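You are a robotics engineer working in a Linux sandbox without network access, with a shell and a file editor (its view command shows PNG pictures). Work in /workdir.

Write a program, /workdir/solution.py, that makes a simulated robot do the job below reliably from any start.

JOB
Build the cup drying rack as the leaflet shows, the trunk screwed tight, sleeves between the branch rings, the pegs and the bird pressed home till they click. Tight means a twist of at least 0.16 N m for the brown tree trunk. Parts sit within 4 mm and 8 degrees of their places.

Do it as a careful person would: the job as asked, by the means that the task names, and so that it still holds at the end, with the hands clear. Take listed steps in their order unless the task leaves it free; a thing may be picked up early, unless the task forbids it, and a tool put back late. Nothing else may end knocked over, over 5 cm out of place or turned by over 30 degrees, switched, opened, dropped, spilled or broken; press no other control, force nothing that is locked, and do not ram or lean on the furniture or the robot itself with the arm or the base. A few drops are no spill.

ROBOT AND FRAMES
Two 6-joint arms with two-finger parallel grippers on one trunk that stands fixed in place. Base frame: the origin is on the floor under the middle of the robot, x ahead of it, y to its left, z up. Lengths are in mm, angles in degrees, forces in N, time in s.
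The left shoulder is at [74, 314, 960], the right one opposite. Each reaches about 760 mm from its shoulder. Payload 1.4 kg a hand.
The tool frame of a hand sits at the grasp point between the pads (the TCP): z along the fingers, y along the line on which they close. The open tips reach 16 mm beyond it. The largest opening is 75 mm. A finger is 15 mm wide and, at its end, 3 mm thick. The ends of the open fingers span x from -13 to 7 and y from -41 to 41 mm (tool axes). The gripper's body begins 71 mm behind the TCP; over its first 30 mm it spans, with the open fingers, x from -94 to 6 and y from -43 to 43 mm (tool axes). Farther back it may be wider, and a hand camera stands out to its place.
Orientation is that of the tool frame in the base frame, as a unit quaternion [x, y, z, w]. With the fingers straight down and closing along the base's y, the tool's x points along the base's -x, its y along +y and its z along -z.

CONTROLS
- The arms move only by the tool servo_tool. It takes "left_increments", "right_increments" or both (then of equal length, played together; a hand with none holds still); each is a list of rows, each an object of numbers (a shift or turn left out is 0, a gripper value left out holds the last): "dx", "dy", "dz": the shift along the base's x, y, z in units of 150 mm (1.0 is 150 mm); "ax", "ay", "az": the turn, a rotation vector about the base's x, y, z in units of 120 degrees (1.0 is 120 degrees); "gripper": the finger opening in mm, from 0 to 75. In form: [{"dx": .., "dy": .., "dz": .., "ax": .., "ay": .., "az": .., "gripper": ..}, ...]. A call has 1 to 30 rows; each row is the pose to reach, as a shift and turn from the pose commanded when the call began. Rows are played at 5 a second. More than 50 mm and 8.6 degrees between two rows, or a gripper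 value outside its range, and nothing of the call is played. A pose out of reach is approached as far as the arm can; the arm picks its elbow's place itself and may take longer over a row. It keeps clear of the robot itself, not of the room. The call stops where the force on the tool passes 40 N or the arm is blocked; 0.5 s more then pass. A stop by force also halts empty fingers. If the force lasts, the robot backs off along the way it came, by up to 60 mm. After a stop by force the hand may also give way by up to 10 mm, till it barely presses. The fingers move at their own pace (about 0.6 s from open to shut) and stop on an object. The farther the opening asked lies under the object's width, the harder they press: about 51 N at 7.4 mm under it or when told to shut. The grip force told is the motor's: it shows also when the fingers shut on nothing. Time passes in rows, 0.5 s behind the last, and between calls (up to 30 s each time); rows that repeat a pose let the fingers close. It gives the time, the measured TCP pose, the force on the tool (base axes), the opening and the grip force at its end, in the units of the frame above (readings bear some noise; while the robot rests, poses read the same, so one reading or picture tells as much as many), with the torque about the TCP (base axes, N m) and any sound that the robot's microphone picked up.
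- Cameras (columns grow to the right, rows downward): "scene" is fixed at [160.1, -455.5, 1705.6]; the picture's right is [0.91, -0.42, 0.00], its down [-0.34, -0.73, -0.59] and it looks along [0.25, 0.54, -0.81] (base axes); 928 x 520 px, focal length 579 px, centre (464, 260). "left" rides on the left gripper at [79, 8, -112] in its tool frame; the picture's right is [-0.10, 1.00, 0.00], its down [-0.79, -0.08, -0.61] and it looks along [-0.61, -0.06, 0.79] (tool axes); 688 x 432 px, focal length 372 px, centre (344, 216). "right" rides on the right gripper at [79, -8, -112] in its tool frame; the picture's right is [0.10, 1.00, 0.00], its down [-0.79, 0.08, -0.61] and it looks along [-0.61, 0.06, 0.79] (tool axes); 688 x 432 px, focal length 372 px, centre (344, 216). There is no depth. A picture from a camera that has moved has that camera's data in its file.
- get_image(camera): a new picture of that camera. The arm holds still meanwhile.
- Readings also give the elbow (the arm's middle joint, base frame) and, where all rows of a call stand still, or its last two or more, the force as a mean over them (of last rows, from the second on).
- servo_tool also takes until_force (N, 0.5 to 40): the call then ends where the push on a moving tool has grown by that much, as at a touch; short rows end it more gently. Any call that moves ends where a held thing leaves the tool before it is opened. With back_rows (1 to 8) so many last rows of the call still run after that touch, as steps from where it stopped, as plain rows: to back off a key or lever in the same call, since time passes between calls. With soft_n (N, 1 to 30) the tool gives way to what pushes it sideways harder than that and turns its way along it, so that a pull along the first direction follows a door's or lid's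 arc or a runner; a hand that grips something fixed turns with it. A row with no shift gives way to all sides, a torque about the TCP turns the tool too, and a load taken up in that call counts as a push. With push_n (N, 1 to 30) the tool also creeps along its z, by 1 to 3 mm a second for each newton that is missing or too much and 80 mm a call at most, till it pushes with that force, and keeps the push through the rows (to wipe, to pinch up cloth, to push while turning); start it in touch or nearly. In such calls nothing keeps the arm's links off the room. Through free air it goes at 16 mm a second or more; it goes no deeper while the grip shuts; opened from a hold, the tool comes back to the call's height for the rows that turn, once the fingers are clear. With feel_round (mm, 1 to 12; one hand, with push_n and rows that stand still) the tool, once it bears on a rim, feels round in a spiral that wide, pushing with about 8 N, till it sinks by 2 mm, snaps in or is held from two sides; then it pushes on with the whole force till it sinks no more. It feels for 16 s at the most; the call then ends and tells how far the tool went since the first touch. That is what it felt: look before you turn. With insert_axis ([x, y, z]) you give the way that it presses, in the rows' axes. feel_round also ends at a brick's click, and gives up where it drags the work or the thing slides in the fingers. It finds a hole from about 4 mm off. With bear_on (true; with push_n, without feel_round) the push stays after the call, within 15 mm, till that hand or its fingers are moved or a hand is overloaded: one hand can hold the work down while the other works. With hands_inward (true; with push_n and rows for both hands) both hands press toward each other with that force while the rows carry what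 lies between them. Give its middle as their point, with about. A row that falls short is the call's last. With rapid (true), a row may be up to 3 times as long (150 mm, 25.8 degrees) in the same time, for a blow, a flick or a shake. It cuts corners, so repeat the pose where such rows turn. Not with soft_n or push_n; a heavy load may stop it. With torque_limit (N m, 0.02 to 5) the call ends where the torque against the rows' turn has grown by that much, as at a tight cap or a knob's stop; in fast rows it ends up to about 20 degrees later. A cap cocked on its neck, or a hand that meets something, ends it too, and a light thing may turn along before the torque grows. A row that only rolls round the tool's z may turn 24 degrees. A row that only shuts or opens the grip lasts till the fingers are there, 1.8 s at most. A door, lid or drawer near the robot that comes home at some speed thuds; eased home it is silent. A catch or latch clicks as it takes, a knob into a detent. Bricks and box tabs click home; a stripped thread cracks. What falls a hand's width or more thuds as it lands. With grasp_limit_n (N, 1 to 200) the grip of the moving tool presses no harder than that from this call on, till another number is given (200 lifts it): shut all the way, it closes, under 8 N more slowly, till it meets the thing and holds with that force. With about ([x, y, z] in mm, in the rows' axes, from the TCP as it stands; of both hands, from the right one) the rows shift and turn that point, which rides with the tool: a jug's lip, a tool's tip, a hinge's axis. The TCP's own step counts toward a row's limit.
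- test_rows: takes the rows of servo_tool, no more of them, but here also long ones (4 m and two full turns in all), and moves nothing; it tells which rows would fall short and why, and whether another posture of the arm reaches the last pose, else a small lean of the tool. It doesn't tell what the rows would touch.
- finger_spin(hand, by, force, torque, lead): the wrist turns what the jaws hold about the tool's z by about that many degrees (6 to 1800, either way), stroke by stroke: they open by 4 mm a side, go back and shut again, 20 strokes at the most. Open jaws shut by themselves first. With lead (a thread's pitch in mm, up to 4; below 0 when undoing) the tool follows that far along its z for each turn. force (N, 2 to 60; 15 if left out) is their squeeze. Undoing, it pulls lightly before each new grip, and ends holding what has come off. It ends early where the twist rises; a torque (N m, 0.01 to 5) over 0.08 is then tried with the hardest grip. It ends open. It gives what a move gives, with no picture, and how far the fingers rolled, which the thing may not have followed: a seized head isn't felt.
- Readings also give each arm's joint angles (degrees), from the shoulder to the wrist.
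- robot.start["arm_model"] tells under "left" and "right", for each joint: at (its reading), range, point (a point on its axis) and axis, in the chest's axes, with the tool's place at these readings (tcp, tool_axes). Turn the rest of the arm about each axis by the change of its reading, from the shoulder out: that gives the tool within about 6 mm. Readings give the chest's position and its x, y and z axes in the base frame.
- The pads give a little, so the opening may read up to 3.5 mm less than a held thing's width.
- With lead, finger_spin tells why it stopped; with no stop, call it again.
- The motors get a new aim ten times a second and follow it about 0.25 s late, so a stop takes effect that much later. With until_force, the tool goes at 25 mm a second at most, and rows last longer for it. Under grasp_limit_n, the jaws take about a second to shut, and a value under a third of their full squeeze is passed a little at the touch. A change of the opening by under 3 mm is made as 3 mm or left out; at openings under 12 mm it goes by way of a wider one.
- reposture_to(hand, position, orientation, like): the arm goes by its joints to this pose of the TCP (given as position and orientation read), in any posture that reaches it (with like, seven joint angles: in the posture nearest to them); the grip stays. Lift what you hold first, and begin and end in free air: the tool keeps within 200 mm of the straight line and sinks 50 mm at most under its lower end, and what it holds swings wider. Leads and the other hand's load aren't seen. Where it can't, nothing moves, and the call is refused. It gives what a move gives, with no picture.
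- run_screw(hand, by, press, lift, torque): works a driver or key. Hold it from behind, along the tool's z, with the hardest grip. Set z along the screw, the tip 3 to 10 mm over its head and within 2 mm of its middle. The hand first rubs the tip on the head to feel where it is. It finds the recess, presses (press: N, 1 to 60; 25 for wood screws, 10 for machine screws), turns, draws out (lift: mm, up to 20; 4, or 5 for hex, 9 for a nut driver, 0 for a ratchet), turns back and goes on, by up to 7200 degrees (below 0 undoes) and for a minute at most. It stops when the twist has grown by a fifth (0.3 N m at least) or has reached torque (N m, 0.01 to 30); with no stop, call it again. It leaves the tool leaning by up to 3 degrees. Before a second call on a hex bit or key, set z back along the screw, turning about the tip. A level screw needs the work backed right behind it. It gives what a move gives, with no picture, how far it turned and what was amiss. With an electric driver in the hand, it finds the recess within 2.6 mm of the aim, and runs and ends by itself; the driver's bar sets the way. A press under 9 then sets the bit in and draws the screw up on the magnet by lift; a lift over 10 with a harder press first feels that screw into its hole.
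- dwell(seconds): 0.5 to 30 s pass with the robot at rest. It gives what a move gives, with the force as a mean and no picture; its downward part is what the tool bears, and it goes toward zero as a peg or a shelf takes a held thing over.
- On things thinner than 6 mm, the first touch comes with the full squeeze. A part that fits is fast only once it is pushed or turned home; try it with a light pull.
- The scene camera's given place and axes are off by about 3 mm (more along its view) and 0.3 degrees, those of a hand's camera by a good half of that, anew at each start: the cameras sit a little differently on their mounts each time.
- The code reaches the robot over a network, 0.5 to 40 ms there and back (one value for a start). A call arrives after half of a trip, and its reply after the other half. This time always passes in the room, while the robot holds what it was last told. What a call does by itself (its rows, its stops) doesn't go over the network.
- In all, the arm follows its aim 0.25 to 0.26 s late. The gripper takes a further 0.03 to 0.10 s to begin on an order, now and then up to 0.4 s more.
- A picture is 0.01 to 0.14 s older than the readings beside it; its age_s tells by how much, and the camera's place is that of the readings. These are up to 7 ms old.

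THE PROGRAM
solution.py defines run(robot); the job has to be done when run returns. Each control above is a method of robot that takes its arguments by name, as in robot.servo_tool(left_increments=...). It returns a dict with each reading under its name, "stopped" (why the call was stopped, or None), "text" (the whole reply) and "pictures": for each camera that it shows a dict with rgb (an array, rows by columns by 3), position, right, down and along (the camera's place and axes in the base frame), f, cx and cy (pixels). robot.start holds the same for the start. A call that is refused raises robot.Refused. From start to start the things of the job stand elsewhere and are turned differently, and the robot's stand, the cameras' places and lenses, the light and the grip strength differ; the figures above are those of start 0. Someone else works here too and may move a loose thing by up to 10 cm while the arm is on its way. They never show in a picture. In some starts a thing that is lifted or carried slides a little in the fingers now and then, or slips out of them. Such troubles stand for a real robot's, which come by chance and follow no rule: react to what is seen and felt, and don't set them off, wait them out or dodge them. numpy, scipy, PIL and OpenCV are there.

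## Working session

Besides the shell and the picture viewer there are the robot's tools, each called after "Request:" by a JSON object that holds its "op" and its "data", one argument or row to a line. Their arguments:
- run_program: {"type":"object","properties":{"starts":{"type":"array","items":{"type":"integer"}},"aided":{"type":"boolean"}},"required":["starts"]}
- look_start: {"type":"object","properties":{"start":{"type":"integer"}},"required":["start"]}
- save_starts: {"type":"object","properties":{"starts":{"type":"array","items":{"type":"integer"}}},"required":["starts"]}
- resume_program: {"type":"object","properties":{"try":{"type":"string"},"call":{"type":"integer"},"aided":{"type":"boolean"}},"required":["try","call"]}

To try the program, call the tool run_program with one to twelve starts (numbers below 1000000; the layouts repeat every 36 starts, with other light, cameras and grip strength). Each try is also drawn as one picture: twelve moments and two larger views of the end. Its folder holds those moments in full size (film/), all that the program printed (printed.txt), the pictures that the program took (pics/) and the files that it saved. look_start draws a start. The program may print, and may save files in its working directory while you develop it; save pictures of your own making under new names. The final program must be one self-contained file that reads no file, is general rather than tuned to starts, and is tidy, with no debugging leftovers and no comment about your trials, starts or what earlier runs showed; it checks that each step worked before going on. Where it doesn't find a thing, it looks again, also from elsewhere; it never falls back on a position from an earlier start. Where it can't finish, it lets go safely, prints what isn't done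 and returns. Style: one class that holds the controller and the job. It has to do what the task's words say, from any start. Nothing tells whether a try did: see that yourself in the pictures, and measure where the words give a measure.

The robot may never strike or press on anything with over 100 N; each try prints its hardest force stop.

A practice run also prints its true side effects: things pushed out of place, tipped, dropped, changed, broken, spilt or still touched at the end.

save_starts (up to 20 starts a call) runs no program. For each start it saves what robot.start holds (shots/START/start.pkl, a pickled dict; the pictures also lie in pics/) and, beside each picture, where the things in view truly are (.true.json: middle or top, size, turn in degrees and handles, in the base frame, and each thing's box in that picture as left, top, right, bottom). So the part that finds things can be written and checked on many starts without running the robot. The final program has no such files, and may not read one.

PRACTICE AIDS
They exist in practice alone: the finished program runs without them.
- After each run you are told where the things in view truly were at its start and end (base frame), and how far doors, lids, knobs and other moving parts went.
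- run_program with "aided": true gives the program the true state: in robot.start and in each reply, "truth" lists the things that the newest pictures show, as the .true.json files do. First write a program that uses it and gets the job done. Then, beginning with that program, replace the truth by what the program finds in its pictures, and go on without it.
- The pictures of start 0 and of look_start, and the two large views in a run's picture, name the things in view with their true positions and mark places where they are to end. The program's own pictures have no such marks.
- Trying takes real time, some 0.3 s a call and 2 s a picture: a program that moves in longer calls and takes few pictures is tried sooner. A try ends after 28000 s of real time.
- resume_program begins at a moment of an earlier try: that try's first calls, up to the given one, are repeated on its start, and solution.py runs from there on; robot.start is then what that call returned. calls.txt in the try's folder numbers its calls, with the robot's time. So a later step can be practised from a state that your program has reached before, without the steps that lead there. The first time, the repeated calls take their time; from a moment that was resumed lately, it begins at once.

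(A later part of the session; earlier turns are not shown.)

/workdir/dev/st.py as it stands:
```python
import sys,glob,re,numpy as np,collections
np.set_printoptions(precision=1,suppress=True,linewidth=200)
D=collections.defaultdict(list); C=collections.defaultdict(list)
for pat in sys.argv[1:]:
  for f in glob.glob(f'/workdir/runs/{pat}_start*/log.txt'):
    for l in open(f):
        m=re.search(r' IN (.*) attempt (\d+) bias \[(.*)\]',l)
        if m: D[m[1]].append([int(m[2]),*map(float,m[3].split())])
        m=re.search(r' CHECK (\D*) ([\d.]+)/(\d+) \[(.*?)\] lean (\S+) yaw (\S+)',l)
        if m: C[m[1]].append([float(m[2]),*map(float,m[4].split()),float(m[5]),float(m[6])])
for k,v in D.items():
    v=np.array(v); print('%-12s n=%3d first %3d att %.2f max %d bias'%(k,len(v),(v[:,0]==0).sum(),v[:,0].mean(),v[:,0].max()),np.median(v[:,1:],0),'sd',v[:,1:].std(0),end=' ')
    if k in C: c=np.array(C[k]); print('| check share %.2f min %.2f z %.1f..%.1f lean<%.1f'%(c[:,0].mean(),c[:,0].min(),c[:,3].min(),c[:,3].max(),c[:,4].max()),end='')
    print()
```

Request:
{"op": "run_program", "data": {
  "starts": [40,50,52,55,43,38,45,48,49,57,62,64],
  "aided": true
}}

```text
start 40: the program ran to its end; ended at 1280 s after 726 calls; force stops 0; side effects: none; picture: runs/039_start40/film.png
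truly, at the start (base frame, mm): green rack base middle [360.0, 2.0, 763.0], turned -2.0 degrees; white plate hoop middle [310.0, 336.0, 784.0], turned -98.0 degrees; white plate hoop middle [304.0, 296.0, 784.0], turned -98.0 degrees; white plate hoop middle [298.0, 257.0, 784.0], turned -98.0 degrees; white plate hoop middle [292.0, 217.0, 784.0], turned -98.0 degrees; blue spoon holder middle [278.0, -214.0, 775.0], turned 80.0 degrees; large green branch ring middle [469.0, -283.0, 762.0], turned 178.0 degrees; brown trunk sleeve middle [306.0, -326.0, 759.0], turned 80.0 degrees; medium orange branch ring middle [368.0, -241.0, 762.0], turned 80.0 degrees; brown trunk sleeve middle [296.0, -380.0, 759.0], turned 80.0 degrees; small pink branch ring middle [370.0, -363.0, 762.0], turned 80.0 degrees; short yellow peg middle [431.0, 333.0, 780.0], turned 82.0 degrees; short yellow peg middle [423.0, 284.0, 780.0], turned 82.0 degrees; short yellow peg middle [416.0, 234.0, 780.0], turned 82.0 degrees; short yellow peg middle [408.0, 185.0, 780.0], turned 82.0 degrees; tall teal peg middle [480.0, 326.0, 803.0], turned 82.0 degrees
truly, at the end (base frame, mm): green rack base middle [358.0, -16.0, 763.0], turned 37.0 degrees; white plate hoop middle [267.0, -82.0, 788.0], turned -143.0 degrees; white plate hoop middle [289.0, -67.0, 788.0], turned -143.0 degrees; white plate hoop middle [332.0, -34.0, 788.0], turned -143.0 degrees; white plate hoop middle [311.0, -51.0, 788.0], turned -143.0 degrees; blue spoon holder middle [397.0, -46.0, 779.0], turned 115.0 degrees; large green branch ring middle [348.0, 21.0, 858.0], turned -141.0 degrees; medium orange branch ring middle [348.0, 21.0, 892.0], turned 133.0 degrees; short yellow peg middle [426.0, 10.0,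 784.0], turned 39.0 degrees; short yellow peg middle [450.0, -22.0, 784.0], turned 53.0 degrees; short yellow peg middle [402.0, 42.0, 784.0], turned 31.0 degrees; tall teal peg middle [459.0, 35.0, 807.0], turned 37.0 degrees; tall teal peg middle [412.0, 99.0, 807.0], turned 46.0 degrees; tall teal peg middle [483.0, 3.0, 807.0], turned 57.0 degrees; tall teal peg middle [436.0, 67.0, 807.0], turned 70.0 degrees; brown tree trunk middle [347.0, 21.0, 852.0], turned 137.0 degrees
[]
seated 20 calls 726 real 1838

start 50: the program ran to its end; ended at 516 s after 190 calls; force stops 0; side effects: none; picture: runs/039_start50/film.png
truly, at the start (base frame, mm): green rack base middle [459.0, 124.0, 763.0], turned 105.0 degrees; white plate hoop middle [406.0, 460.0, 784.0], turned -90.0 degrees; white plate hoop middle [406.0, 420.0, 784.0], turned -90.0 degrees; white plate hoop middle [406.0, 380.0, 784.0], turned -90.0 degrees; white plate hoop middle [406.0, 340.0, 784.0], turned -90.0 degrees; blue spoon holder middle [367.0, -96.0, 775.0], turned 89.0 degrees; large green branch ring middle [562.0, -115.0, 762.0], turned 89.0 degrees; brown trunk sleeve middle [412.0, -202.0, 759.0], turned 89.0 degrees; medium orange branch ring middle [460.0, -108.0, 762.0], turned 89.0 degrees; brown trunk sleeve middle [411.0, -257.0, 759.0], turned 89.0 degrees; small pink branch ring middle [477.0, -209.0, 762.0], turned -144.0 degrees; short yellow peg middle [526.0, 475.0, 780.0], turned 90.0 degrees; short yellow peg middle [526.0, 425.0, 780.0], turned 90.0 degrees; short yellow peg middle [526.0, 375.0, 780.0], turned 90.0 degrees; short yellow peg middle [526.0, 325.0, 780.0], turned 90.0 degrees; tall teal peg middle [576.0, 475.0, 803.0],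 turned 90.0 degrees
truly, at the end (base frame, mm): green rack base middle [402.0, 128.0, 763.0], turned 49.0 degrees; white plate hoop middle [406.0, 460.0, 784.0], turned -90.0 degrees; white plate hoop middle [406.0, 420.0, 784.0], turned -90.0 degrees; white plate hoop middle [406.0, 380.0, 784.0], turned -90.0 degrees; white plate hoop middle [406.0, 340.0, 784.0], turned -90.0 degrees; blue spoon holder middle [367.0, -96.0, 775.0], turned 89.0 degrees; large green branch ring middle [561.0, -115.0, 762.0], turned 89.0 degrees; brown trunk sleeve middle [412.0, -202.0, 759.0], turned 89.0 degrees; medium orange branch ring middle [460.0, -108.0, 762.0], turned 89.0 degrees; brown trunk sleeve middle [411.0, -257.0, 759.0], turned 89.0 degrees; small pink branch ring middle [477.0, -209.0, 762.0], turned -144.0 degrees; short yellow peg middle [526.0, 475.0, 780.0], turned 90.0 degrees; short yellow peg middle [526.0, 425.0, 780.0], turned 90.0 degrees; short yellow peg middle [526.0, 375.0, 780.0], turned 90.0 degrees; short yellow peg middle [526.0, 325.0, 780.0], turned 90.0 degrees; tall teal peg middle [576.0, 475.0, 803.0], turned 90.0 degrees
GAVE UP 1 no trunk was found
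[]
seated 1 calls 190 real 540

start 52: the program ran to its end; ended at 1321 s after 718 calls; force stops 0; side effects: dryer tray b tipped; dryer tray b on the floor; picture: runs/039_start52/film.png
truly, at the start (base frame, mm): green rack base middle [416.0, -79.0, 763.0], turned -146.0 degrees; white plate hoop middle [351.0, 257.0, 784.0], turned -90.0 degrees; white plate hoop middle [350.0, 217.0, 784.0], turned -90.0 degrees; white plate hoop middle [350.0, 177.0, 784.0], turned -90.0 degrees; white plate hoop middle [350.0, 137.0, 784.0], turned -90.0 degrees; blue spoon holder middle [319.0, -299.0, 775.0], turned 90.0 degrees; large green branch ring middle [528.0, -326.0, 762.0], turned 171.0 degrees; brown trunk sleeve middle [366.0, -405.0, 759.0], turned 90.0 degrees; medium orange branch ring middle [412.0, -310.0, 762.0], turned 90.0 degrees; brown trunk sleeve middle [366.0, -460.0, 759.0], turned 90.0 degrees; small pink branch ring middle [436.0, -430.0, 762.0], turned 90.0 degrees; short yellow peg middle [471.0, 272.0, 780.0], turned 90.0 degrees; short yellow peg middle [470.0, 222.0, 780.0], turned 90.0 degrees; short yellow peg middle [470.0, 172.0, 780.0], turned 90.0 degrees; short yellow peg middle [470.0, 122.0, 780.0], turned 90.0 degrees; tall teal peg middle [521.0, 272.0, 803.0], turned 90.0 degrees
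truly, at the end (base frame, mm): green rack base middle [336.0, -70.0, 763.0], turned 31.0 degrees; white plate hoop middle [309.0, -86.0, 788.0], turned -149.0 degrees; white plate hoop middle [286.0, -101.0, 788.0], turned -149.0 degrees; white plate hoop middle [263.0, -114.0, 788.0], turned -149.0 degrees; white plate hoop middle [240.0, -128.0, 788.0], turned -149.0 degrees; blue spoon holder middle [372.0, -104.0, 779.0], turned 124.0 degrees; large green branch ring middle [329.0, -32.0, 858.0], turned -148.0 degrees; brown trunk sleeve middle [329.0, -33.0, 869.0], turned 152.0 degrees; medium orange branch ring middle [329.0, -33.0, 892.0], turned 122.0 degrees; small pink branch ring middle [329.0, -33.0, 926.0], turned 121.0 degrees; short yellow peg middle [427.0, -85.0, 784.0], turned 46.0 degrees; short yellow peg middle [406.0, -51.0, 784.0], turned 56.0 degrees; short yellow peg middle [385.0, -17.0, 784.0], turned 29.0 degrees; tall teal peg middle [463.0, -63.0, 807.0], turned 49.0 degrees; tall teal peg middle [442.0, -29.0, 807.0], turned 56.0 degrees; tall teal peg middle [421.0, 5.0, 807.0], turned 59.0 degrees
GAVE UP 19 no bird was found
[]
seated 20 calls 718 real 1801

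start 55: the program ran to its end; ended at 394 s after 161 calls; force stops 0; side effects: none; picture: runs/039_start55/film.png
truly, at the start (base frame, mm): green rack base middle [520.0, 53.0, 763.0], turned -2.0 degrees; white plate hoop middle [463.0, 434.0, 784.0], turned -97.0 degrees; white plate hoop middle [458.0, 395.0, 784.0], turned -97.0 degrees; white plate hoop middle [453.0, 355.0, 784.0], turned -97.0 degrees; white plate hoop middle [449.0, 315.0, 784.0], turned -97.0 degrees; blue spoon holder middle [425.0, -135.0, 775.0], turned 88.0 degrees; large green branch ring middle [619.0, -158.0, 762.0], turned 88.0 degrees; brown trunk sleeve middle [468.0, -242.0, 759.0], turned 88.0 degrees; medium orange branch ring middle [517.0, -149.0, 762.0], turned 88.0 degrees; brown trunk sleeve middle [466.0, -297.0, 759.0], turned 88.0 degrees; small pink branch ring middle [537.0, -270.0, 762.0], turned 88.0 degrees; short yellow peg middle [584.0, 435.0, 780.0], turned 83.0 degrees; short yellow peg middle [578.0, 385.0, 780.0], turned 83.0 degrees; short yellow peg middle [572.0, 336.0, 780.0], turned 83.0 degrees; short yellow peg middle [566.0, 286.0, 780.0], turned 83.0 degrees; tall teal peg middle [633.0, 429.0, 803.0], turned 83.0 degrees
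truly, at the end (base frame, mm): green rack base middle [439.0, 83.0, 763.0], turned 52.0 degrees; white plate hoop middle [463.0, 434.0, 784.0], turned -97.0 degrees; white plate hoop middle [458.0, 395.0, 784.0], turned -97.0 degrees; white plate hoop middle [453.0, 355.0, 784.0], turned -97.0 degrees; white plate hoop middle [449.0, 315.0, 784.0], turned -97.0 degrees; blue spoon holder middle [425.0, -135.0, 775.0], turned 88.0 degrees; large green branch ring middle [619.0, -158.0, 762.0], turned 88.0 degrees; brown trunk sleeve middle [468.0, -242.0, 759.0], turned 88.0 degrees; medium orange branch ring middle [517.0, -149.0, 762.0], turned 88.0 degrees; brown trunk sleeve middle [466.0, -297.0, 759.0], turned 88.0 degrees; small pink branch ring middle [537.0, -270.0, 762.0], turned 88.0 degrees; short yellow peg middle [584.0, 435.0, 780.0], turned 83.0 degrees; short yellow peg middle [578.0, 385.0, 780.0], turned 83.0 degrees; short yellow peg middle [572.0, 336.0, 780.0], turned 83.0 degrees; short yellow peg middle [566.0, 286.0, 780.0], turned 83.0 degrees; tall teal peg middle [633.0, 429.0, 803.0], turned 83.0 degrees
GAVE UP 1 no trunk was found
[]
seated 1 calls 161 real 442

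start 43: the program ran to its end; ended at 1373 s after 830 calls; force stops 0; side effects: none; picture: runs/039_start43/film.png
truly, at the start (base frame, mm): green rack base middle [409.0, 72.0, 763.0], turned 163.0 degrees; white plate hoop middle [363.0, 413.0, 784.0], turned -89.0 degrees; white plate hoop middle [364.0, 373.0, 784.0], turned -89.0 degrees; white plate hoop middle [364.0, 333.0, 784.0], turned -89.0 degrees; white plate hoop middle [365.0, 293.0, 784.0], turned -89.0 degrees; blue spoon holder middle [323.0, -121.0, 775.0], turned 83.0 degrees; large green branch ring middle [514.0, -159.0, 762.0], turned 83.0 degrees; brown trunk sleeve middle [357.0, -231.0, 759.0], turned 83.0 degrees; medium orange branch ring middle [414.0, -142.0, 762.0], turned 83.0 degrees; brown trunk sleeve middle [329.0, -301.0, 759.0], turned 13.0 degrees; small pink branch ring middle [424.0, -264.0, 762.0], turned 83.0 degrees; short yellow peg middle [483.0, 429.0, 780.0], turned 91.0 degrees; short yellow peg middle [484.0, 379.0, 780.0], turned 91.0 degrees; short yellow peg middle [484.0, 329.0, 780.0], turned 91.0 degrees; short yellow peg middle [485.0, 279.0, 780.0], turned 91.0 degrees; tall teal peg middle [533.0, 430.0, 803.0], turned 91.0 degrees
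truly, at the end (base frame, mm): green rack base middle [376.0, 89.0, 763.0], turned 45.0 degrees; white plate hoop middle [335.0, 47.0, 788.0], turned -135.0 degrees; white plate hoop middle [354.0, 66.0, 788.0], turned -135.0 degrees; white plate hoop middle [297.0, 8.0, 788.0], turned -135.0 degrees; white plate hoop middle [316.0, 28.0, 788.0], turned -134.0 degrees; blue spoon holder middle [419.0, 65.0, 779.0], turned 94.0 degrees; large green branch ring middle [360.0, 124.0, 858.0], turned 136.0 degrees; brown trunk sleeve middle [360.0, 124.0, 869.0], turned 128.0 degrees; medium orange branch ring middle [360.0, 124.0, 892.0], turned 136.0 degrees; brown trunk sleeve middle [360.0, 124.0, 903.0], turned -18.0 degrees; small pink branch ring middle [360.0, 123.0, 926.0], turned 136.0 degrees; short yellow peg middle [467.0, 96.0, 784.0], turned 49.0 degrees; short yellow peg middle [439.0, 124.0, 784.0], turned 59.0 degrees; short yellow peg middle [410.0, 153.0, 784.0], turned 36.0 degrees; tall teal peg middle [497.0, 126.0, 807.0], turned 55.0 degrees; tall teal peg middle [468.0, 154.0, 807.0], turned 54.0 degrees
[]
seated 20 calls 830 real 2065

start 38: the program ran to its end; ended at 1979 s after 1010 calls; force stops 0; side effects: none; picture: runs/039_start38/film.png
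truly, at the start (base frame, mm): green rack base middle [440.0, -49.0, 763.0], turned -179.0 degrees; white plate hoop middle [406.0, 260.0, 784.0], turned -90.0 degrees; white plate hoop middle [406.0, 220.0, 784.0], turned -90.0 degrees; white plate hoop middle [406.0, 180.0, 784.0], turned -90.0 degrees; white plate hoop middle [406.0, 140.0, 784.0], turned -90.0 degrees; blue spoon holder middle [342.0, -283.0, 775.0], turned 89.0 degrees; large green branch ring middle [537.0, -301.0, 762.0], turned 89.0 degrees; brown trunk sleeve middle [374.0, -381.0, 759.0], turned -86.0 degrees; medium orange branch ring middle [435.0, -295.0, 762.0], turned 89.0 degrees; brown trunk sleeve middle [386.0, -444.0, 759.0], turned 89.0 degrees; small pink branch ring middle [462.0, -404.0, 762.0], turned -176.0 degrees; short yellow peg middle [526.0, 275.0, 780.0], turned 90.0 degrees; short yellow peg middle [526.0, 225.0, 780.0], turned 90.0 degrees; short yellow peg middle [526.0, 175.0, 780.0], turned 90.0 degrees; short yellow peg middle [526.0, 125.0, 780.0], turned 90.0 degrees; tall teal peg middle [576.0, 275.0, 803.0], turned 90.0 degrees
truly, at the end (base frame, mm): green rack base middle [319.0, -40.0, 762.0], turned -35.0 degrees; white plate hoop middle [293.0, -21.0, 787.0], turned 145.0 degrees; white plate hoop middle [271.0, -6.0, 787.0], turned -35.0 degrees; white plate hoop middle [225.0, 27.0, 786.0], turned -35.0 degrees; white plate hoop middle [249.0, 10.0, 787.0], turned -35.0 degrees; blue spoon holder middle [365.0, -335.0, 775.0], turned 88.0 degrees; large green branch ring middle [350.0, -18.0, 857.0], turned 145.0 degrees; brown trunk sleeve middle [349.0, -18.0, 902.0], turned 8.0 degrees; medium orange branch ring middle [350.0, -18.0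, 891.0], turned 145.0 degrees; brown trunk sleeve middle [350.0, -18.0, 868.0], turned -159.0 degrees; small pink branch ring middle [350.0, -18.0, 925.0], turned -125.0 degrees; short yellow peg middle [364.0, -96.0, 784.0], turned 44.0 degrees; short yellow peg middle [387.0, -64.0, 784.0], turned 130.0 degrees; short yellow peg middle [410.0, -31.0, 784.0], turned 20.0 degrees; short yellow peg middle [341.0, -129.0, 784.0], turned 59.0 degrees; tall teal peg middle [375.0, -153.0, 807.0], turned 46.0 degrees
GAVE UP 13 the base could not be brought within reach
[]
seated 20 calls 1010 real 2484

start 45: the program ran to its end; ended at 2084 s after 1303 calls; force stops 0; side effects: none; picture: runs/039_start45/film.png
truly, at the start (base frame, mm): green rack base middle [390.0, 125.0, 763.0], turned -92.0 degrees; white plate hoop middle [330.0, 457.0, 784.0], turned -91.0 degrees; white plate hoop middle [329.0, 417.0, 784.0], turned -91.0 degrees; white plate hoop middle [328.0, 377.0, 784.0], turned -91.0 degrees; white plate hoop middle [328.0, 337.0, 784.0], turned -91.0 degrees; blue spoon holder middle [300.0, -79.0, 775.0], turned 88.0 degrees; large green branch ring middle [494.0, -102.0, 762.0], turned 88.0 degrees; brown trunk sleeve middle [342.0, -185.0, 759.0], turned 88.0 degrees; medium orange branch ring middle [392.0, -92.0, 762.0], turned 88.0 degrees; brown trunk sleeve middle [340.0, -240.0, 759.0], turned 88.0 degrees; small pink branch ring middle [423.0, -218.0, 762.0], turned -31.0 degrees; short yellow peg middle [450.0, 470.0, 780.0], turned 89.0 degrees; short yellow peg middle [449.0, 420.0, 780.0], turned 89.0 degrees; short yellow peg middle [448.0, 370.0, 780.0], turned 89.0 degrees; short yellow peg middle [447.0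, 320.0, 780.0], turned 89.0 degrees; tall teal peg middle [500.0, 469.0, 803.0], turned 89.0 degrees
truly, at the end (base frame, mm): green rack base middle [384.0, 126.0, 763.0], turned 50.0 degrees; white plate hoop middle [313.0, 40.0, 788.0], turned -130.0 degrees; white plate hoop middle [330.0, 60.0, 788.0], turned -129.0 degrees; white plate hoop middle [348.0, 81.0, 788.0], turned -130.0 degrees; white plate hoop middle [365.0, 102.0, 788.0], turned -130.0 degrees; blue spoon holder middle [429.0, 106.0, 779.0], turned 95.0 degrees; large green branch ring middle [366.0, 160.0, 858.0], turned 141.0 degrees; brown trunk sleeve middle [366.0, 160.0, 869.0], turned 127.0 degrees; medium orange branch ring middle [366.0, 160.0, 892.0], turned 141.0 degrees; brown trunk sleeve middle [366.0, 160.0, 903.0], turned 155.0 degrees; small pink branch ring middle [366.0, 160.0, 926.0], turned 51.0 degrees; short yellow peg middle [414.0, 193.0, 784.0], turned 23.0 degrees; short yellow peg middle [445.0, 167.0, 784.0], turned 61.0 degrees; short yellow peg middle [475.0, 141.0, 784.0], turned 52.0 degrees; short yellow peg middle [383.0, 218.0, 784.0], turned 67.0 degrees; tall teal peg middle [441.0, 225.0, 807.0], turned 46.0 degrees
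GAVE UP 19 a pose is out of the right arm's reach
[]
seated 20 calls 1303 real 2907

start 48: the program ran to its end; ended at 1926 s after 1187 calls; force stops 0; side effects: none; picture: runs/039_start48/film.png
truly, at the start (base frame, mm): green rack base middle [524.0, 59.0, 763.0], turned 28.0 degrees; white plate hoop middle [444.0, 412.0, 784.0], turned -93.0 degrees; white plate hoop middle [442.0, 372.0, 784.0], turned -93.0 degrees; white plate hoop middle [440.0, 332.0, 784.0], turned -93.0 degrees; white plate hoop middle [438.0, 293.0, 784.0], turned -93.0 degrees; blue spoon holder middle [422.0, -156.0, 775.0], turned 93.0 degrees; large green branch ring middle [618.0, -160.0, 762.0], turned 93.0 degrees; brown trunk sleeve middle [475.0, -258.0, 759.0], turned 93.0 degrees; medium orange branch ring middle [516.0, -161.0, 762.0], turned 93.0 degrees; brown trunk sleeve middle [478.0, -313.0, 759.0], turned 93.0 degrees; small pink branch ring middle [546.0, -279.0, 762.0], turned 93.0 degrees; short yellow peg middle [564.0, 421.0, 780.0], turned 87.0 degrees; short yellow peg middle [562.0, 371.0, 780.0], turned 87.0 degrees; short yellow peg middle [559.0, 321.0, 780.0], turned 87.0 degrees; short yellow peg middle [557.0, 272.0, 780.0], turned 87.0 degrees; tall teal peg middle [614.0, 419.0, 803.0], turned 87.0 degrees
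truly, at the end (base frame, mm): green rack base middle [431.0, 55.0, 763.0], turned 48.0 degrees; white plate hoop middle [356.0, -28.0, 788.0], turned -132.0 degrees; white plate hoop middle [374.0, -8.0, 788.0], turned -132.0 degrees; white plate hoop middle [392.0, 12.0, 788.0], turned -132.0 degrees; white plate hoop middle [410.0, 32.0, 788.0], turned -133.0 degrees; blue spoon holder middle [476.0, 33.0, 779.0], turned 110.0 degrees; large green branch ring middle [414.0, 90.0, 858.0], turned 137.0 degrees; brown trunk sleeve middle [414.0, 90.0, 869.0], turned 137.0 degrees; medium orange branch ring middle [414.0, 90.0, 892.0], turned 138.0 degrees; brown trunk sleeve middle [414.0, 90.0, 903.0], turned 168.0 degrees; small pink branch ring middle [413.0, 90.0, 926.0], turned 138.0 degrees; short yellow peg middle [434.0, 148.0, 784.0], turned 54.0 degrees; short yellow peg middle [523.0, 67.0, 784.0], turned 49.0 degrees; short yellow peg middle [493.0, 94.0, 784.0], turned 55.0 degrees; short yellow peg middle [463.0, 121.0, 784.0], turned 28.0 degrees; tall teal peg middle [462.0, 179.0, 807.0], turned 42.0 degrees
[]
seated 20 calls 1187 real 2551

start 49: the program ran to its end; ended at 1549 s after 960 calls; force stops 0; side effects: none; picture: runs/039_start49/film.png
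truly, at the start (base frame, mm): green rack base middle [518.0, 23.0, 763.0], turned 167.0 degrees; white plate hoop middle [463.0, 353.0, 784.0], turned -90.0 degrees; white plate hoop middle [463.0, 313.0, 784.0], turned -90.0 degrees; white plate hoop middle [462.0, 273.0, 784.0], turned -90.0 degrees; white plate hoop middle [462.0, 233.0, 784.0], turned -90.0 degrees; blue spoon holder middle [395.0, -190.0, 775.0], turned 90.0 degrees; large green branch ring middle [590.0, -206.0, 762.0], turned 90.0 degrees; brown trunk sleeve middle [431.0, -290.0, 759.0], turned -65.0 degrees; medium orange branch ring middle [488.0, -200.0, 762.0], turned 90.0 degrees; brown trunk sleeve middle [441.0, -350.0, 759.0], turned 90.0 degrees; small pink branch ring middle [511.0, -321.0, 762.0], turned 90.0 degrees; short yellow peg middle [583.0, 368.0, 780.0], turned 90.0 degrees; short yellow peg middle [583.0, 318.0, 780.0], turned 90.0 degrees; short yellow peg middle [582.0, 268.0, 780.0], turned 90.0 degrees; short yellow peg middle [582.0, 218.0, 780.0], turned 90.0 degrees; tall teal peg middle [633.0, 368.0, 803.0], turned 90.0 degrees
truly, at the end (base frame, mm): green rack base middle [436.0, 27.0, 763.0], turned 51.0 degrees; white plate hoop middle [365.0, -60.0, 788.0], turned -129.0 degrees; white plate hoop middle [399.0, -19.0, 788.0], turned -129.0 degrees; white plate hoop middle [416.0, 2.0, 788.0], turned -130.0 degrees; white plate hoop middle [382.0, -39.0, 788.0], turned -129.0 degrees; blue spoon holder middle [482.0, 6.0, 779.0], turned 106.0 degrees; large green branch ring middle [417.0, 60.0, 858.0], turned 141.0 degrees; brown trunk sleeve middle [417.0, 60.0, 869.0], turned -20.0 degrees; medium orange branch ring middle [417.0, 60.0, 892.0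], turned 140.0 degrees; brown trunk sleeve middle [417.0, 61.0, 903.0], turned -153.0 degrees; small pink branch ring middle [417.0, 60.0, 926.0], turned 140.0 degrees; short yellow peg middle [527.0, 43.0, 784.0], turned 54.0 degrees; short yellow peg middle [465.0, 93.0, 784.0], turned 41.0 degrees; short yellow peg middle [496.0, 68.0, 784.0], turned 73.0 degrees; tall teal peg middle [492.0, 126.0, 807.0], turned 59.0 degrees; tall teal peg middle [461.0, 151.0, 807.0], turned 48.0 degrees
[]
seated 20 calls 960 real 2259

start 57: the program ran to its end; ended at 1646 s after 679 calls; force stops 0; side effects: none; picture: runs/039_start57/film.png
truly, at the start (base frame, mm): green rack base middle [520.0, 39.0, 763.0], turned 11.0 degrees; white plate hoop middle [456.0, 410.0, 784.0], turned -90.0 degrees; white plate hoop middle [456.0, 370.0, 784.0], turned -90.0 degrees; white plate hoop middle [456.0, 330.0, 784.0], turned -90.0 degrees; white plate hoop middle [456.0, 290.0, 784.0], turned -90.0 degrees; blue spoon holder middle [399.0, -154.0, 775.0], turned 94.0 degrees; large green branch ring middle [609.0, -143.0, 762.0], turned -111.0 degrees; brown trunk sleeve middle [452.0, -256.0, 759.0], turned 94.0 degrees; medium orange branch ring middle [492.0, -158.0, 762.0], turned 94.0 degrees; brown trunk sleeve middle [456.0, -311.0, 759.0], turned 94.0 degrees; small pink branch ring middle [524.0, -277.0, 762.0], turned 94.0 degrees; short yellow peg middle [576.0, 425.0, 780.0], turned 90.0 degrees; short yellow peg middle [576.0, 375.0, 780.0], turned 90.0 degrees; short yellow peg middle [576.0, 325.0, 780.0], turned 90.0 degrees; short yellow peg middle [576.0, 275.0, 780.0], turned 90.0 degrees; tall teal peg middle [626.0, 425.0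, 803.0], turned 90.0 degrees
truly, at the end (base frame, mm): green rack base middle [368.0, 17.0, 762.0], turned 35.0 degrees; white plate hoop middle [456.0, 410.0, 784.0], turned -90.0 degrees; white plate hoop middle [456.0, 290.0, 784.0], turned -90.0 degrees; blue spoon holder middle [399.0, -154.0, 775.0], turned 94.0 degrees; large green branch ring middle [609.0, -143.0, 762.0], turned -111.0 degrees; brown trunk sleeve middle [452.0, -256.0, 759.0], turned 94.0 degrees; medium orange branch ring middle [492.0, -158.0, 762.0], turned 94.0 degrees; brown trunk sleeve middle [456.0, -311.0, 759.0], turned 94.0 degrees; small pink branch ring middle [524.0, -277.0, 762.0], turned 94.0 degrees; short yellow peg middle [576.0, 425.0, 780.0], turned 90.0 degrees; short yellow peg middle [576.0, 275.0, 780.0], turned 90.0 degrees; tall teal peg middle [626.0, 425.0, 803.0], turned 90.0 degrees; tall teal peg middle [626.0, 375.0, 803.0], turned 90.0 degrees; tall teal peg middle [626.0, 325.0, 803.0], turned 90.0 degrees; tall teal peg middle [626.0, 275.0, 803.0], turned 90.0 degrees; brown tree trunk middle [357.0, 55.0, 850.0], turned 130.0 degrees
GAVE UP 1 the base could not be brought within reach
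[]
seated 1 calls 679 real 1719

start 62: the program ran to its end; ended at 1900 s after 1242 calls; force stops 0; side effects: none; picture: runs/039_start62/film.png
truly, at the start (base frame, mm): green rack base middle [365.0, 25.0, 763.0], turned 81.0 degrees; white plate hoop middle [291.0, 359.0, 784.0], turned -91.0 degrees; white plate hoop middle [291.0, 319.0, 784.0], turned -91.0 degrees; white plate hoop middle [290.0, 279.0, 784.0], turned -91.0 degrees; white plate hoop middle [290.0, 239.0, 784.0], turned -91.0 degrees; blue spoon holder middle [259.0, -181.0, 775.0], turned 90.0 degrees; large green branch ring middle [454.0, -198.0, 762.0], turned 90.0 degrees; brown trunk sleeve middle [305.0, -287.0, 759.0], turned 90.0 degrees; medium orange branch ring middle [352.0, -192.0, 762.0], turned 90.0 degrees; brown trunk sleeve middle [321.0, -350.0, 759.0], turned -85.0 degrees; small pink branch ring middle [375.0, -312.0, 762.0], turned 90.0 degrees; short yellow peg middle [411.0, 373.0, 780.0], turned 89.0 degrees; short yellow peg middle [411.0, 323.0, 780.0], turned 89.0 degrees; short yellow peg middle [410.0, 273.0, 780.0], turned 89.0 degrees; short yellow peg middle [410.0, 223.0, 780.0], turned 89.0 degrees; tall teal peg middle [461.0, 372.0, 803.0], turned 89.0 degrees
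truly, at the end (base frame, mm): green rack base middle [369.0, 20.0, 763.0], turned 58.0 degrees; white plate hoop middle [310.0, -74.0, 788.0], turned -122.0 degrees; white plate hoop middle [339.0, -29.0, 788.0], turned -122.0 degrees; white plate hoop middle [352.0, 311.0, 759.0], turned 26.0 degrees; white plate hoop middle [324.0, -51.0, 788.0], turned -122.0 degrees; blue spoon holder middle [416.0, 6.0, 779.0], turned 90.0 degrees; large green branch ring middle [346.0, 51.0, 858.0], turned 148.0 degrees; brown trunk sleeve middle [347.0, 51.0, 869.0], turned 117.0 degrees; medium orange branch ring middle [347.0, 51.0, 892.0], turned 147.0 degrees; brown trunk sleeve middle [347.0, 51.0, 903.0], turned -103.0 degrees; small pink branch ring middle [347.0, 51.0, 926.0], turned 148.0 degrees; short yellow peg middle [356.0, 112.0, 784.0], turned 61.0 degrees; short yellow peg middle [424.0, 69.0, 784.0], turned 65.0 degrees; short yellow peg middle [458.0, 47.0, 784.0], turned 73.0 degrees; tall teal peg middle [480.0, 83.0, 807.0], turned 55.0 degrees; tall teal peg middle [379.0, 147.0, 807.0], turned 65.0 degrees
GAVE UP 9 the hoop would not go in
[]
seated 20 calls 1242 real 2752

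start 64: the program ran to its end; ended at 2205 s after 1400 calls; force stops 0; side effects: dryer small crown on the floor; dryer bird is still touched; picture: runs/039_start64/film.png
truly, at the start (base frame, mm): green rack base middle [403.0, 115.0, 763.0], turned -75.0 degrees; white plate hoop middle [405.0, 473.0, 784.0], turned -93.0 degrees; white plate hoop middle [402.0, 433.0, 784.0], turned -93.0 degrees; white plate hoop middle [400.0, 394.0, 784.0], turned -93.0 degrees; white plate hoop middle [398.0, 354.0, 784.0], turned -93.0 degrees; blue spoon holder middle [366.0, -95.0, 775.0], turned 90.0 degrees; large green branch ring middle [561.0, -110.0, 762.0], turned 90.0 degrees; brown trunk sleeve middle [413.0, -200.0, 759.0], turned 90.0 degrees; medium orange branch ring middle [459.0, -105.0, 762.0], turned 90.0 degrees; brown trunk sleeve middle [413.0, -255.0, 759.0], turned 90.0 degrees; small pink branch ring middle [473.0, -206.0, 762.0], turned -151.0 degrees; short yellow peg middle [525.0, 482.0, 780.0], turned 87.0 degrees; short yellow peg middle [523.0, 432.0, 780.0], turned 87.0 degrees; short yellow peg middle [520.0, 382.0, 780.0], turned 87.0 degrees; short yellow peg middle [517.0, 332.0, 780.0], turned 87.0 degrees; tall teal peg middle [575.0, 479.0, 803.0], turned 87.0 degrees
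truly, at the end (base frame, mm): green rack base middle [340.0, 158.0, 763.0], turned 26.0 degrees; white plate hoop middle [238.0, 110.0, 787.0], turned -154.0 degrees; white plate hoop middle [265.0, 123.0, 787.0], turned -154.0 degrees; white plate hoop middle [289.0, 135.0, 788.0], turned -154.0 degrees; white plate hoop middle [314.0, 146.0, 788.0], turned -154.0 degrees; blue spoon holder middle [365.0, -94.0, 775.0], turned 90.0 degrees; large green branch ring middle [366.0, 207.0, 787.0], turned 129.0 degrees; brown trunk sleeve middle [335.0, 198.0, 855.0], turned 104.0 degrees; medium orange branch ring middle [335.0, 198.0, 877.0], turned 113.0 degrees; brown trunk sleeve middle [334.0, 198.0, 889.0], turned 130.0 degrees; short yellow peg middle [376.0, 243.0, 784.0], turned 48.0 degrees; short yellow peg middle [393.0, 207.0, 785.0], turned 8.0 degrees; short yellow peg middle [411.0, 171.0, 786.0], turned 33.0 degrees; short yellow peg middle [428.0, 135.0, 787.0], turned 32.0 degrees; tall teal peg middle [413.0, 261.0, 807.0], turned 25.0 degrees; tall teal peg middle [466.0, 153.0, 810.0], turned 34.0 degrees
GAVE UP 13 the base was not found
GAVE UP 18 no pink ring was found
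GAVE UP 19 the bird did not click
CRASH 1400 RuntimeError("a pose is out of the right arm's reach")
seated 19 calls 1400 real 3574
```

```bash
cd /workdir; for s in 40 50 52 55 43 38 45 48 49 57 62 64; do echo == $s; grep -h "TROUBLE\|SCORE\|GAVE" runs/039_start$s/log.txt | sed 's/  */ /g; s/TROUBLE //; s/^ //' | cut -c1-120 | head -9 | tr '\n' ';'; echo; done; python3 dev/st.py 039
```

```text
== 40
528 the holder was not where it had been;726 SCORE 16 ok [] g2 o6 p3;
== 50
129 a pose is out of the right arm's reach;145 a pose is out of the right arm's reach;155 a pose is out of the right arm's reach;165 a pose is out of the right arm's reach;175 a pose is out of the right arm's reach;175 a pose is out of the right arm's reach;182 no trunk was found;188 no trunk was found;188 GAVE UP 1;
== 52
369 the hoop was not where it had been;684 the bird was not where it had been;700 no bird was found;716 no bird was found;716 GAVE UP 19;718 SCORE 16 ok [] g1 o1 p0;
== 55
146 a pose is out of the right arm's reach;153 no trunk was found;159 no trunk was found;159 GAVE UP 1;161 SCORE 16 BAD ['hoop [322, 197, -4] y31 t0', 'hoop [289, 177, -4] y31 t0', 'hoop [254, 156, -4] y31 t0', 'hoop [220, ;
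== 43
830 SCORE 16 ok [] g1 o1 p1;
== 38
138 the right arm stopped short (out of reach);156 the right arm stopped short (out of reach);534 the holder was not where it had been;610 the base could not be brought within reach;687 the base could not be brought within reach;764 the base could not be brought within reach;841 the base could not be brought within reach;841 GAVE UP 13;1010 SCORE 16 BAD ['hoop [-3, 1, -2] y0 t6', 'holder [193, -167, -4] y0 t0'] g0 o0 p0;
== 45
665 the holder would not go in;805 the holder would not go in;933 the holder would not go in;1248 the fingers missed the bird;1259 the fingers missed the bird;1270 the fingers missed the bird;1283 the bird was not where it had been;1295 a pose is out of the right arm's reach;1295 GAVE UP 19;
== 48
131 the trunk is not on its stud;306 the yellow peg would not go in;1075 the sleeve was not where it had been;1187 SCORE 16 ok [] g-1 o0 p0;
== 49
524 the teal peg would not go in;960 SCORE 16 ok [] g0 o-1 p-1;
== 57
140 the right arm stopped short (out of reach);152 the right arm stopped short (out of reach);164 the right arm stopped short (out of reach);176 the right arm stopped short (out of reach);277 the base could not be brought within reach;277 the base could not be brought within reach;377 the base could not be brought within reach;477 the base could not be brought within reach;577 the base could not be brought within reach;
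== 62
348 the base was not where it had been;528 the hoop would not go in;686 the hoop would not go in;804 the hoop would not go in;935 the hoop would not go in;935 GAVE UP 9;951 the hoop was not where it had been;1242 SCORE 16 BAD ['hoop [269, 169, -29] y-32 t95'] g0 o-1 p0;
== 64
506 the base was lost from sight;520 the base was not found;534 the base was not found;534 GAVE UP 13;1036 the pink ring slipped out;1052 no pink ring was found;1068 no pink ring was found;1068 GAVE UP 18;1089 the base was lost from sight;
trunk        n= 12 first   9 att 0.25 max 1 bias [  2.3   0.3 -10.3] sd [1.2 0.1 1.4] 
yellow peg   n= 36 first  33 att 0.08 max 1 bias [ 0.2  0.  -6.3] sd [0.7 0.1 0.9] | check share 0.92 min 0.81 z -1.5..4.0 lean<3.5
teal peg     n= 36 first  28 att 0.44 max 9 bias [-0.2  0.1 -6.8] sd [1.  0.3 1.6] | check share 0.92 min 0.75 z -3.5..4.2 lean<3.9
hoop         n= 35 first  25 att 0.60 max 7 bias [  1.2   0.  -10.4] sd [1.5 0.6 1.9] | check share 0.95 min 0.82 z -0.9..1.1 lean<6.2
holder       n=  7 first   5 att 1.43 max 8 bias [ -0.5  -0.1 -12.6] sd [1.  0.6 0.8] | check share 0.67 min 0.65 z 0.4..1.0 lean<1.8
green ring   n=  9 first   5 att 1.11 max 7 bias [ -1.2   0.1 -19.1] sd [2.4 0.4 4.7] | check share 0.54 min 0.00 z -2.9..0.9 lean<1.9
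sleeve       n= 18 first  13 att 0.50 max 4 bias [ -0.4   0.1 -16.1] sd [1.4 0.3 3. ] | check share 0.61 min 0.19 z -2.9..1.0 lean<2.6
orange ring  n=  9 first   5 att 1.44 max 9 bias [  0.    0.  -18.2] sd [2.1 0.3 6.3] | check share 0.76 min 0.17 z -10.0..2.6 lean<1.3
pink ring    n=  8 first   8 att 0.00 max 0 bias [  0.3   0.  -16.7] sd [0.4 0.4 1.5] | check share 0.80 min 0.75 z 0.3..1.4 lean<0.8
bird         n=  8 first   8 att 0.00 max 0 bias [-0.7 -0.2 -8.8] sd [1.  0.7 0.7] | check share 0.92 min 0.82 z 0.7..1.4 lean<2.2
```

```bash
cd /workdir; cat > dev/lg.sh <<'E'
#!/bin/bash
# lg.sh folder from to [width] [pattern to drop]
awk -v a=$2 -v b=$3 '$1+0>=a && $1+0<=b' /workdir/runs/$1/log.txt | grep -v "${5:-CHECKPOINT}" | sed 's/  */ /g; s/\[ /[/g; s/^ //; s/nan/_/g' | cut -c1-${4:-150}
E
chmod +x dev/lg.sh; dev/lg.sh 039_start50 60 146; echo; dev/lg.sh 039_start55 100 150; echo;  dev/lg.sh 039_start57 100 153 190
```

```text
60 set down [374.8 79.2 768. ] [375.9 79.9 765. ]
61 take trunk [375. 79. 765.] tilt 30 z 112 [50. 34. 86. 30. 0. 1.]
63 seen 0.99/199 [-0. -1.5 2.8 -0.1 0.3 0. ]
66 grip 10.6 off [0.3 -0. -0. -0.1 0. 0.1] moved [0.1 -0.1 0.2]
69 lifted held 0.96/126 by [-1. -0.2 -0.9 -0.1 0.2 0. ] sw -0.1
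69 enter margin 13.9 [55. 47. 60. 42. -0. 0.]
71 at [-33. 40.2 42.5] lean 0.4 held 0.98/129 by [0.1 0.2 0.1 0.1 -0.1 0. ] sw -0.2 base 1.00/194 by [6.9 1.1 2.3 0. -0.2 0.4]
75 at [14.5 36.2 25.3] lean 0.4 held 0.92/121 by [-0.3 0.3 -0.1 0.3 0.3 -0.1] sw -0.2 base 1.00/168 by [-0.3 -2.7 0.8 -0.1 -0. -0.2]
81 lined up in 6 [0.1 0.4 0.2] from 2.4 [[-0.6, _, _], [0.4, 0.0, _], [0.6, 0.1, _], [-0.3, 0.1, _], [-0.6, _, _], [0.0, 0.1, _]]
82 dropped [11.5 36.7 13.3]
85 at [10.1 36. 5.8] lean 2.0 held 0.98/127 by [0.3 -0.7 0.3 -0.4 -0.2 0.1] sw -0.1 base 1.00/196 by [-1.2 0.1 -1.1 0.1 0.2 -0.2]
85 IN trunk attempt 0 bias [3.8 0.3 -10.2]
88 screw 40.0 116.0 21 6.3082207375464465
94 stroke 0.87 [12.5 35.6 5.5] twist 0.04 w 10.6 base 1.00/46 by [2.1 0.9 -0. -0. -0. 0.6]
97 stroke 0.90 [12.4 35.6 5. ] twist 0.01 w 10.6 base 1.00/47 by [0.7 -0.1 -0.1 -0. 0. -0.1]
100 stroke 0.89 [12.6 35.8 4.5] twist 0.05 w 10.6 base 1.00/50 by [0.7 0.3 -0. -0. -0. -0.3]
103 stroke 0.87 [12.5 35.8 4.1] twist 0.00 w 10.6 base 1.00/50 by [0.3 0.2 -0. -0. -0. -0.1]
106 stroke 0.87 [12.5 35.7 3.7] twist 0.03 w 10.6 base 1.00/50 by [0.5 -0.3 -0. -0. -0. -0.1]
109 stroke 0.88 [12.7 35.7 3.2] twist 0.03 w 10.6 base 1.00/51 by [0.5 -0.1 -0. -0. -0. -0.3]
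112 stroke 0.94 [12.7 35.8 2.8] twist 0.04 w 10.6 base 1.00/54 by [0.2 -0.1 -0.1 -0. -0. -0.1]
115 stroke 0.92 [12.6 35.6 2.5] twist 0.00 w 10.6 base 1.00/50 by [1.1 -0.3 -0.1 -0. -0. -0.4]
118 stroke 0.90 [12.6 35.5 2.2] twist 0.00 w 10.6 base 1.00/50 by [0.6 -0.2 -0.1 -0. -0. -0.2]
121 stroke 0.89 [13.1 35.9 1.7] twist -0.03 w 10.6 base 1.00/74 by [0.1 0. 0.4 0. -0.1 -0.2]
124 stroke 0.91 [12.9 35.4 1.4] twist 0.04 w 10.6 base 1.00/53 by [1.1 0.1 -0.1 -0. -0. -0.3]
127 stroke 0.90 [13. 35.6 1. ] twist 0.29 w 10.6 base 1.00/55 by [1.4 -0.3 -0. -0. -0. -0.4]
129 TROUBLE a pose is out of the right arm's reach
132 route 1 gap 13 14
134 search base 1.00 392 [403.82 130.67 767.52 -0.06 -0.38 55.75]
134 gap 18.114571731113415
134 base off [-11.82 -10.67 0. ] 0.8501675320350444
134 screw 40.0 116.0 20 1.2157425576772396
140 stroke 0.85 [12.6 34.9 4.4] twist 0.29 w 9.0 base 1.00/54 by [2.9 1. 0.9 -0.1 -0.5 -0.3]
143 stroke 0.85 [11.8 33.6 2.4] twist 0.18 w 10.1 base 0.98/55 by [-2.2 6.7 0.2 -0.1 -0. -5.2]
145 TROUBLE a pose is out of the right arm's reach

102 screw 40.0 110.0 21 3.971213321003293
108 stroke 0.96 [13.3 33.1 4.7] twist 0.06 w 10.6 base 1.00/12 by [0. -0. 0. -0. 0. 0.]
111 stroke 0.89 [14.2 35.8 4.1] twist 0.07 w 10.6 base 1.00/25 by [0. -0. 0. -0. 0. 0.]
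114 stroke 0.90 [13.8 36.1 3.8] twist 0.10 w 10.6 base 1.00/36 by [0.9 0.3 -0.2 -0. 0.1 0.5]
117 stroke 0.87 [13.6 35.9 3.5] twist 0.05 w 10.6 base 1.00/35 by [0.6 0.8 -0.2 -0. 0. -0.4]
120 stroke 0.94 [13.2 35.7 3.4] twist 0.06 w 10.7 base 1.00/33 by [0.3 0.4 -0.1 -0. 0. 0.1]
123 stroke 0.92 [13.1 35.6 2.9] twist 0.06 w 10.6 base 1.00/32 by [-0.1 0.9 -0.1 0. 0. -0.3]
126 stroke 0.93 [12.9 35.7 2.5] twist 0.09 w 10.6 base 1.00/41 by [1.3 0.4 -0.3 -0. 0.1 -0. ]
129 stroke 0.89 [12.7 35.5 2.1] twist 0.04 w 10.6 base 1.00/42 by [-0.2 0.5 -0.1 -0. 0. 0.1]
132 stroke 0.92 [12.8 35.8 1.7] twist 0.07 w 10.6 base 1.00/51 by [0.1 -0.3 -0.1 -0. -0. 0. ]
135 stroke 0.91 [12.7 35.5 1.3] twist 0.03 w 10.6 base 1.00/49 by [-0.2 1. -0.1 -0. 0. 0.2]
138 stroke 0.92 [12.9 35.8 0.8] twist 0.06 w 10.6 base 1.00/58 by [0.2 0.2 -0. -0. -0.1 0. ]
141 stroke 0.87 [12.8 35.5 0.5] twist 0.32 w 10.6 base 1.00/49 by [-1.4 1.3 -0.1 -0. 0. 0.4]
144 stroke 0.97 [12.8 35.7 0.2] twist 0.38 w 9.6 base 1.00/58 by [0.8 0.2 0. 0. -0.1 0.1]
146 TROUBLE a pose is out of the right arm's reach
149 route 1 gap 5 14

103 stroke 0.89 [12.6 35.3 5.2] twist 0.04 w 10.6 base 1.00/44 by [1.6 2.8 0.1 0. -0. 0.5]
106 stroke 0.88 [12.7 35.5 4.7] twist 0.05 w 10.3 base 1.00/39 by [0.3 0.4 0. 0. 0. -0.1]
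109 stroke 0.90 [12.9 35.4 4.3] twist 0.10 w 10.3 base 1.00/33 by [-0.4 -0.1 -0. 0. 0. -0.3]
112 stroke 0.88 [12.7 35.6 3.8] twist 0.06 w 10.3 base 1.00/42 by [0.9 -0. 0.1 0. -0. 0.1]
115 stroke 0.92 [13. 35.9 3.3] twist 0.04 w 10.3 base 1.00/44 by [-0.3 -0.4 0. 0. -0. 0.1]
118 stroke 0.88 [13. 36. 2.8] twist 0.06 w 10.6 base 1.00/48 by [0.6 -0. 0.1 0. -0. -0.2]
121 stroke 0.90 [12.5 35.9 2.6] twist 0.04 w 10.6 base 1.00/41 by [1.5 0.8 0.1 0. -0. 0. ]
124 stroke 0.92 [13. 35.6 2.2] twist 0.02 w 10.1 base 1.00/42 by [-2. -0.6 -0.1 0. 0. -0.2]
127 stroke 0.87 [12.9 35.8 1.8] twist 0.05 w 10.6 base 1.00/46 by [1.1 0.2 0. 0. -0. 0. ]
130 stroke 0.89 [13.1 35.7 1.4] twist 0.06 w 10.3 base 1.00/50 by [-0.4 -0.5 -0.1 0. -0. -0.1]
133 stroke 0.87 [13.1 35.8 1. ] twist 0.04 w 10.6 base 1.00/49 by [0.1 0. -0. 0. 0. -0. ]
136 stroke 0.90 [13. 35.7 0.6] twist 0.17 w 10.6 base 1.00/50 by [0.4 -0.1 -0. 0. -0. -0. ]
139 stroke 0.86 [13.1 35.8 0.2] twist 0.38 w 9.2 base 1.00/53 by [0.5 1. 0. 0. -0. -0.5]
140 NEWS right hand out of reach, approached as far as the arm can: row 1 (row 1: the arm can't take that pose from this posture; short by 0.0 mm and 3.0 degrees)
140 STOP lead [-14.7 3.1 -2.9 3.2 -72.3 -120.7] [-0.4, 0.9, 0.3]
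140 TROUBLE the right arm stopped short (out of reach)
143 route 2 gap 5 8
145 search base 1.00 361 [417.12 76.26 767.44 0.21 -0.12 39.07]
145 gap 17.5
145 base off [6.88 -6.26 0. ] 12.515989923538484
145 screw 40.0 110.0 21 11.859808137368393
151 stroke 0.88 [12.1 35.5 4.2] twist 0.42 w 9.2 base 1.00/25 by [0. 0. 0. 0. 0. 0.]
152 NEWS right hand out of reach, approached as far as the arm can: row 1 (row 1: the arm can't take that pose from this posture; short by 0.0 mm and 3.0 degrees)
152 STOP lead [-14.7 2.5 -1. 1.6 -73.1 -120.9] [2.8, 3.9, 1.1]
152 TROUBLE the right arm stopped short (out of reach)
```

```bash
cd /workdir; dev/lg.sh 039_start57 170 240 130; echo; dev/lg.sh 039_start38 520 580 130
```

```text
175 stroke 0.87 [13. 35. 4.] twist 0.25 w 9.4 base 1.00/26 by [0. 0. 0. 0. 0. 0.]
176 NEWS right hand out of reach, approached as far as the arm can: row 1 (row 1: the arm can't take that pose from this posture; 
176 STOP lead [-15.1 0.6 2. -1.2 -72.2 -122.4] [0.7, 0.8, 1.1]
176 TROUBLE the right arm stopped short (out of reach)
179 route 2 gap 4 4
181 search base 1.00 320 [366.32 37.84 766.24 -0.12 -1.42 33.48]
181 gap 17.5
181 base off [57.68 32.16 0. ] 18.102736999772958
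181 haul right 9 of 9 tilt 25
189 hauled, off by [-64.4 25.8 8.4 5.8 17.8 -14. ]
193 search base 1.00 352 [362.85 37.1 765.99 -0.63 -1.4 35.24]
193 base off [61.15 32.9 0. ] 16.341710378168955
193 haul right 9 of 9 tilt 25
201 hauled, off by [-68.3 27.3 8.5 6.4 19.3 -14.2]
205 search base 1.00 362 [362.51 36.97 766.04 -0.66 -1.43 35.48]
205 base off [61.49 33.03 0. ] 16.097546166932318
205 haul right 9 of 9 tilt 25
213 hauled, off by [-66.5 26.5 8.3 6.2 18.5 -14.1]
217 search base 1.00 375 [361.68 36.79 765.44 -0.65 -1.39 35.72]
217 base off [62.32 33.21 0. ] 15.862355959657066
217 haul right 8 of 8 tilt 25
225 hauled, off by [-65.3 25.9 8.5 6.4 18.2 -14.1]
229 search base 1.00 376 [361.52 36.46 765.53 -0.57 -1.33 35.61]
229 base off [62.48 33.54 0. ] 15.971643553613205
229 haul right 8 of 8 tilt 25
237 hauled, off by [-68.2 26.5 7.9 5.8 19. -14.5]

522 CHECK hoop 0.93/199 [-0.7 -0. 1.1] lean 6.2 yaw 0.4 click False base 1.00/58 by [0.4 0.3 0.4 -0. -0.1 0.6]
524 CHECK hoop 0.91/209 [0. 0.1 0.7] lean 5.1 yaw -0.5 click False base 0.98/92 by [0.2 -2.4 0.2 -0.1 0. 0.7]
524 plan holder [349. -292. 749.] worth 12.1 margin 15.2
524 take holder [349. -292. 749.] tilt 10 z 43 [2. 19. 128. 23. 0. 2.]
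527 seen 0.00/0 [0. 0. 0. 0. 0. -0.]
530 tray 0.56 [438. -373. -2.]
532 tray 0.79 [438. -376. -2.]
534 tray 0.89 [441. -373. -2.]
534 TROUBLE the holder was not where it had been
538 search base 0.98 125 [319.24 -52.86 765.65 -0.1 -0.63 -41.75]
538 gap 10.542621953900493
538 base off [41.76 -27.14 0. ] 79.02080915587612
538 haul right 15 of 15 tilt 15
542 NEWS the right forearm leant on something, up to 10 N
543 NEWS the right forearm leant on something, up to 10 N
544 NEWS the right forearm leant on something, up to 11 N
545 NEWS the right forearm leant on something, up to 11 N
547 search base 0.98 122 [314.22 -53.05 765.19 -0.35 0.19 -41.24]
547 base off [46.78 -26.95 0. ] 78.51236273445807
547 haul right 15 of 15 tilt 15
550 NEWS the right forearm leant on something, up to 7 N
551 NEWS the right forearm leant on something, up to 14 N
552 NEWS the right forearm leant on something, up to 14 N
553 NEWS the right forearm leant on something, up to 15 N
554 NEWS the right forearm leant on something, up to 15 N
556 search base 0.98 123 [314.97 -53.08 765.27 -0.38 0.01 -41.21]
556 base off [46.03 -26.92 0. ] 78.48265955574277
556 haul right 15 of 15 tilt 15
559 NEWS the right forearm leant on something, up to 8 N
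560 NEWS the right forearm leant on something, up to 15 N
561 NEWS the right forearm leant on something, up to 15 N
562 NEWS the right forearm leant on something, up to 21 N
563 NEWS the right forearm leant on something, up to 18 N
565 search base 0.98 124 [315.62 -52.4 765.46 -0.35 -0.02 -41.12]
565 base off [45.38 -27.6 0. ] 78.39334240404673
565 haul right 15 of 15 tilt 15
568 NEWS the right forearm leant on something, up to 9 N
569 NEWS the right forearm leant on something, up to 15 N
570 NEWS the right forearm leant on something, up to 15 N
571 NEWS the right forearm leant on something, up to 21 N
572 NEWS the right forearm leant on something, up to 19 N
574 search base 0.98 124 [315.89 -52.2 765.11 -0.35 0.07 -40.9 ]
574 base off [45.11 -27.8 0. ] 78.17702968067056
574 haul right 15 of 15 tilt 15
577 NEWS the right forearm leant on something, up to 9 N
578 NEWS the right forearm leant on something, up to 15 N
579 NEWS the right forearm leant on something, up to 17 N
580 NEWS the right forearm leant on something, up to 21 N
```

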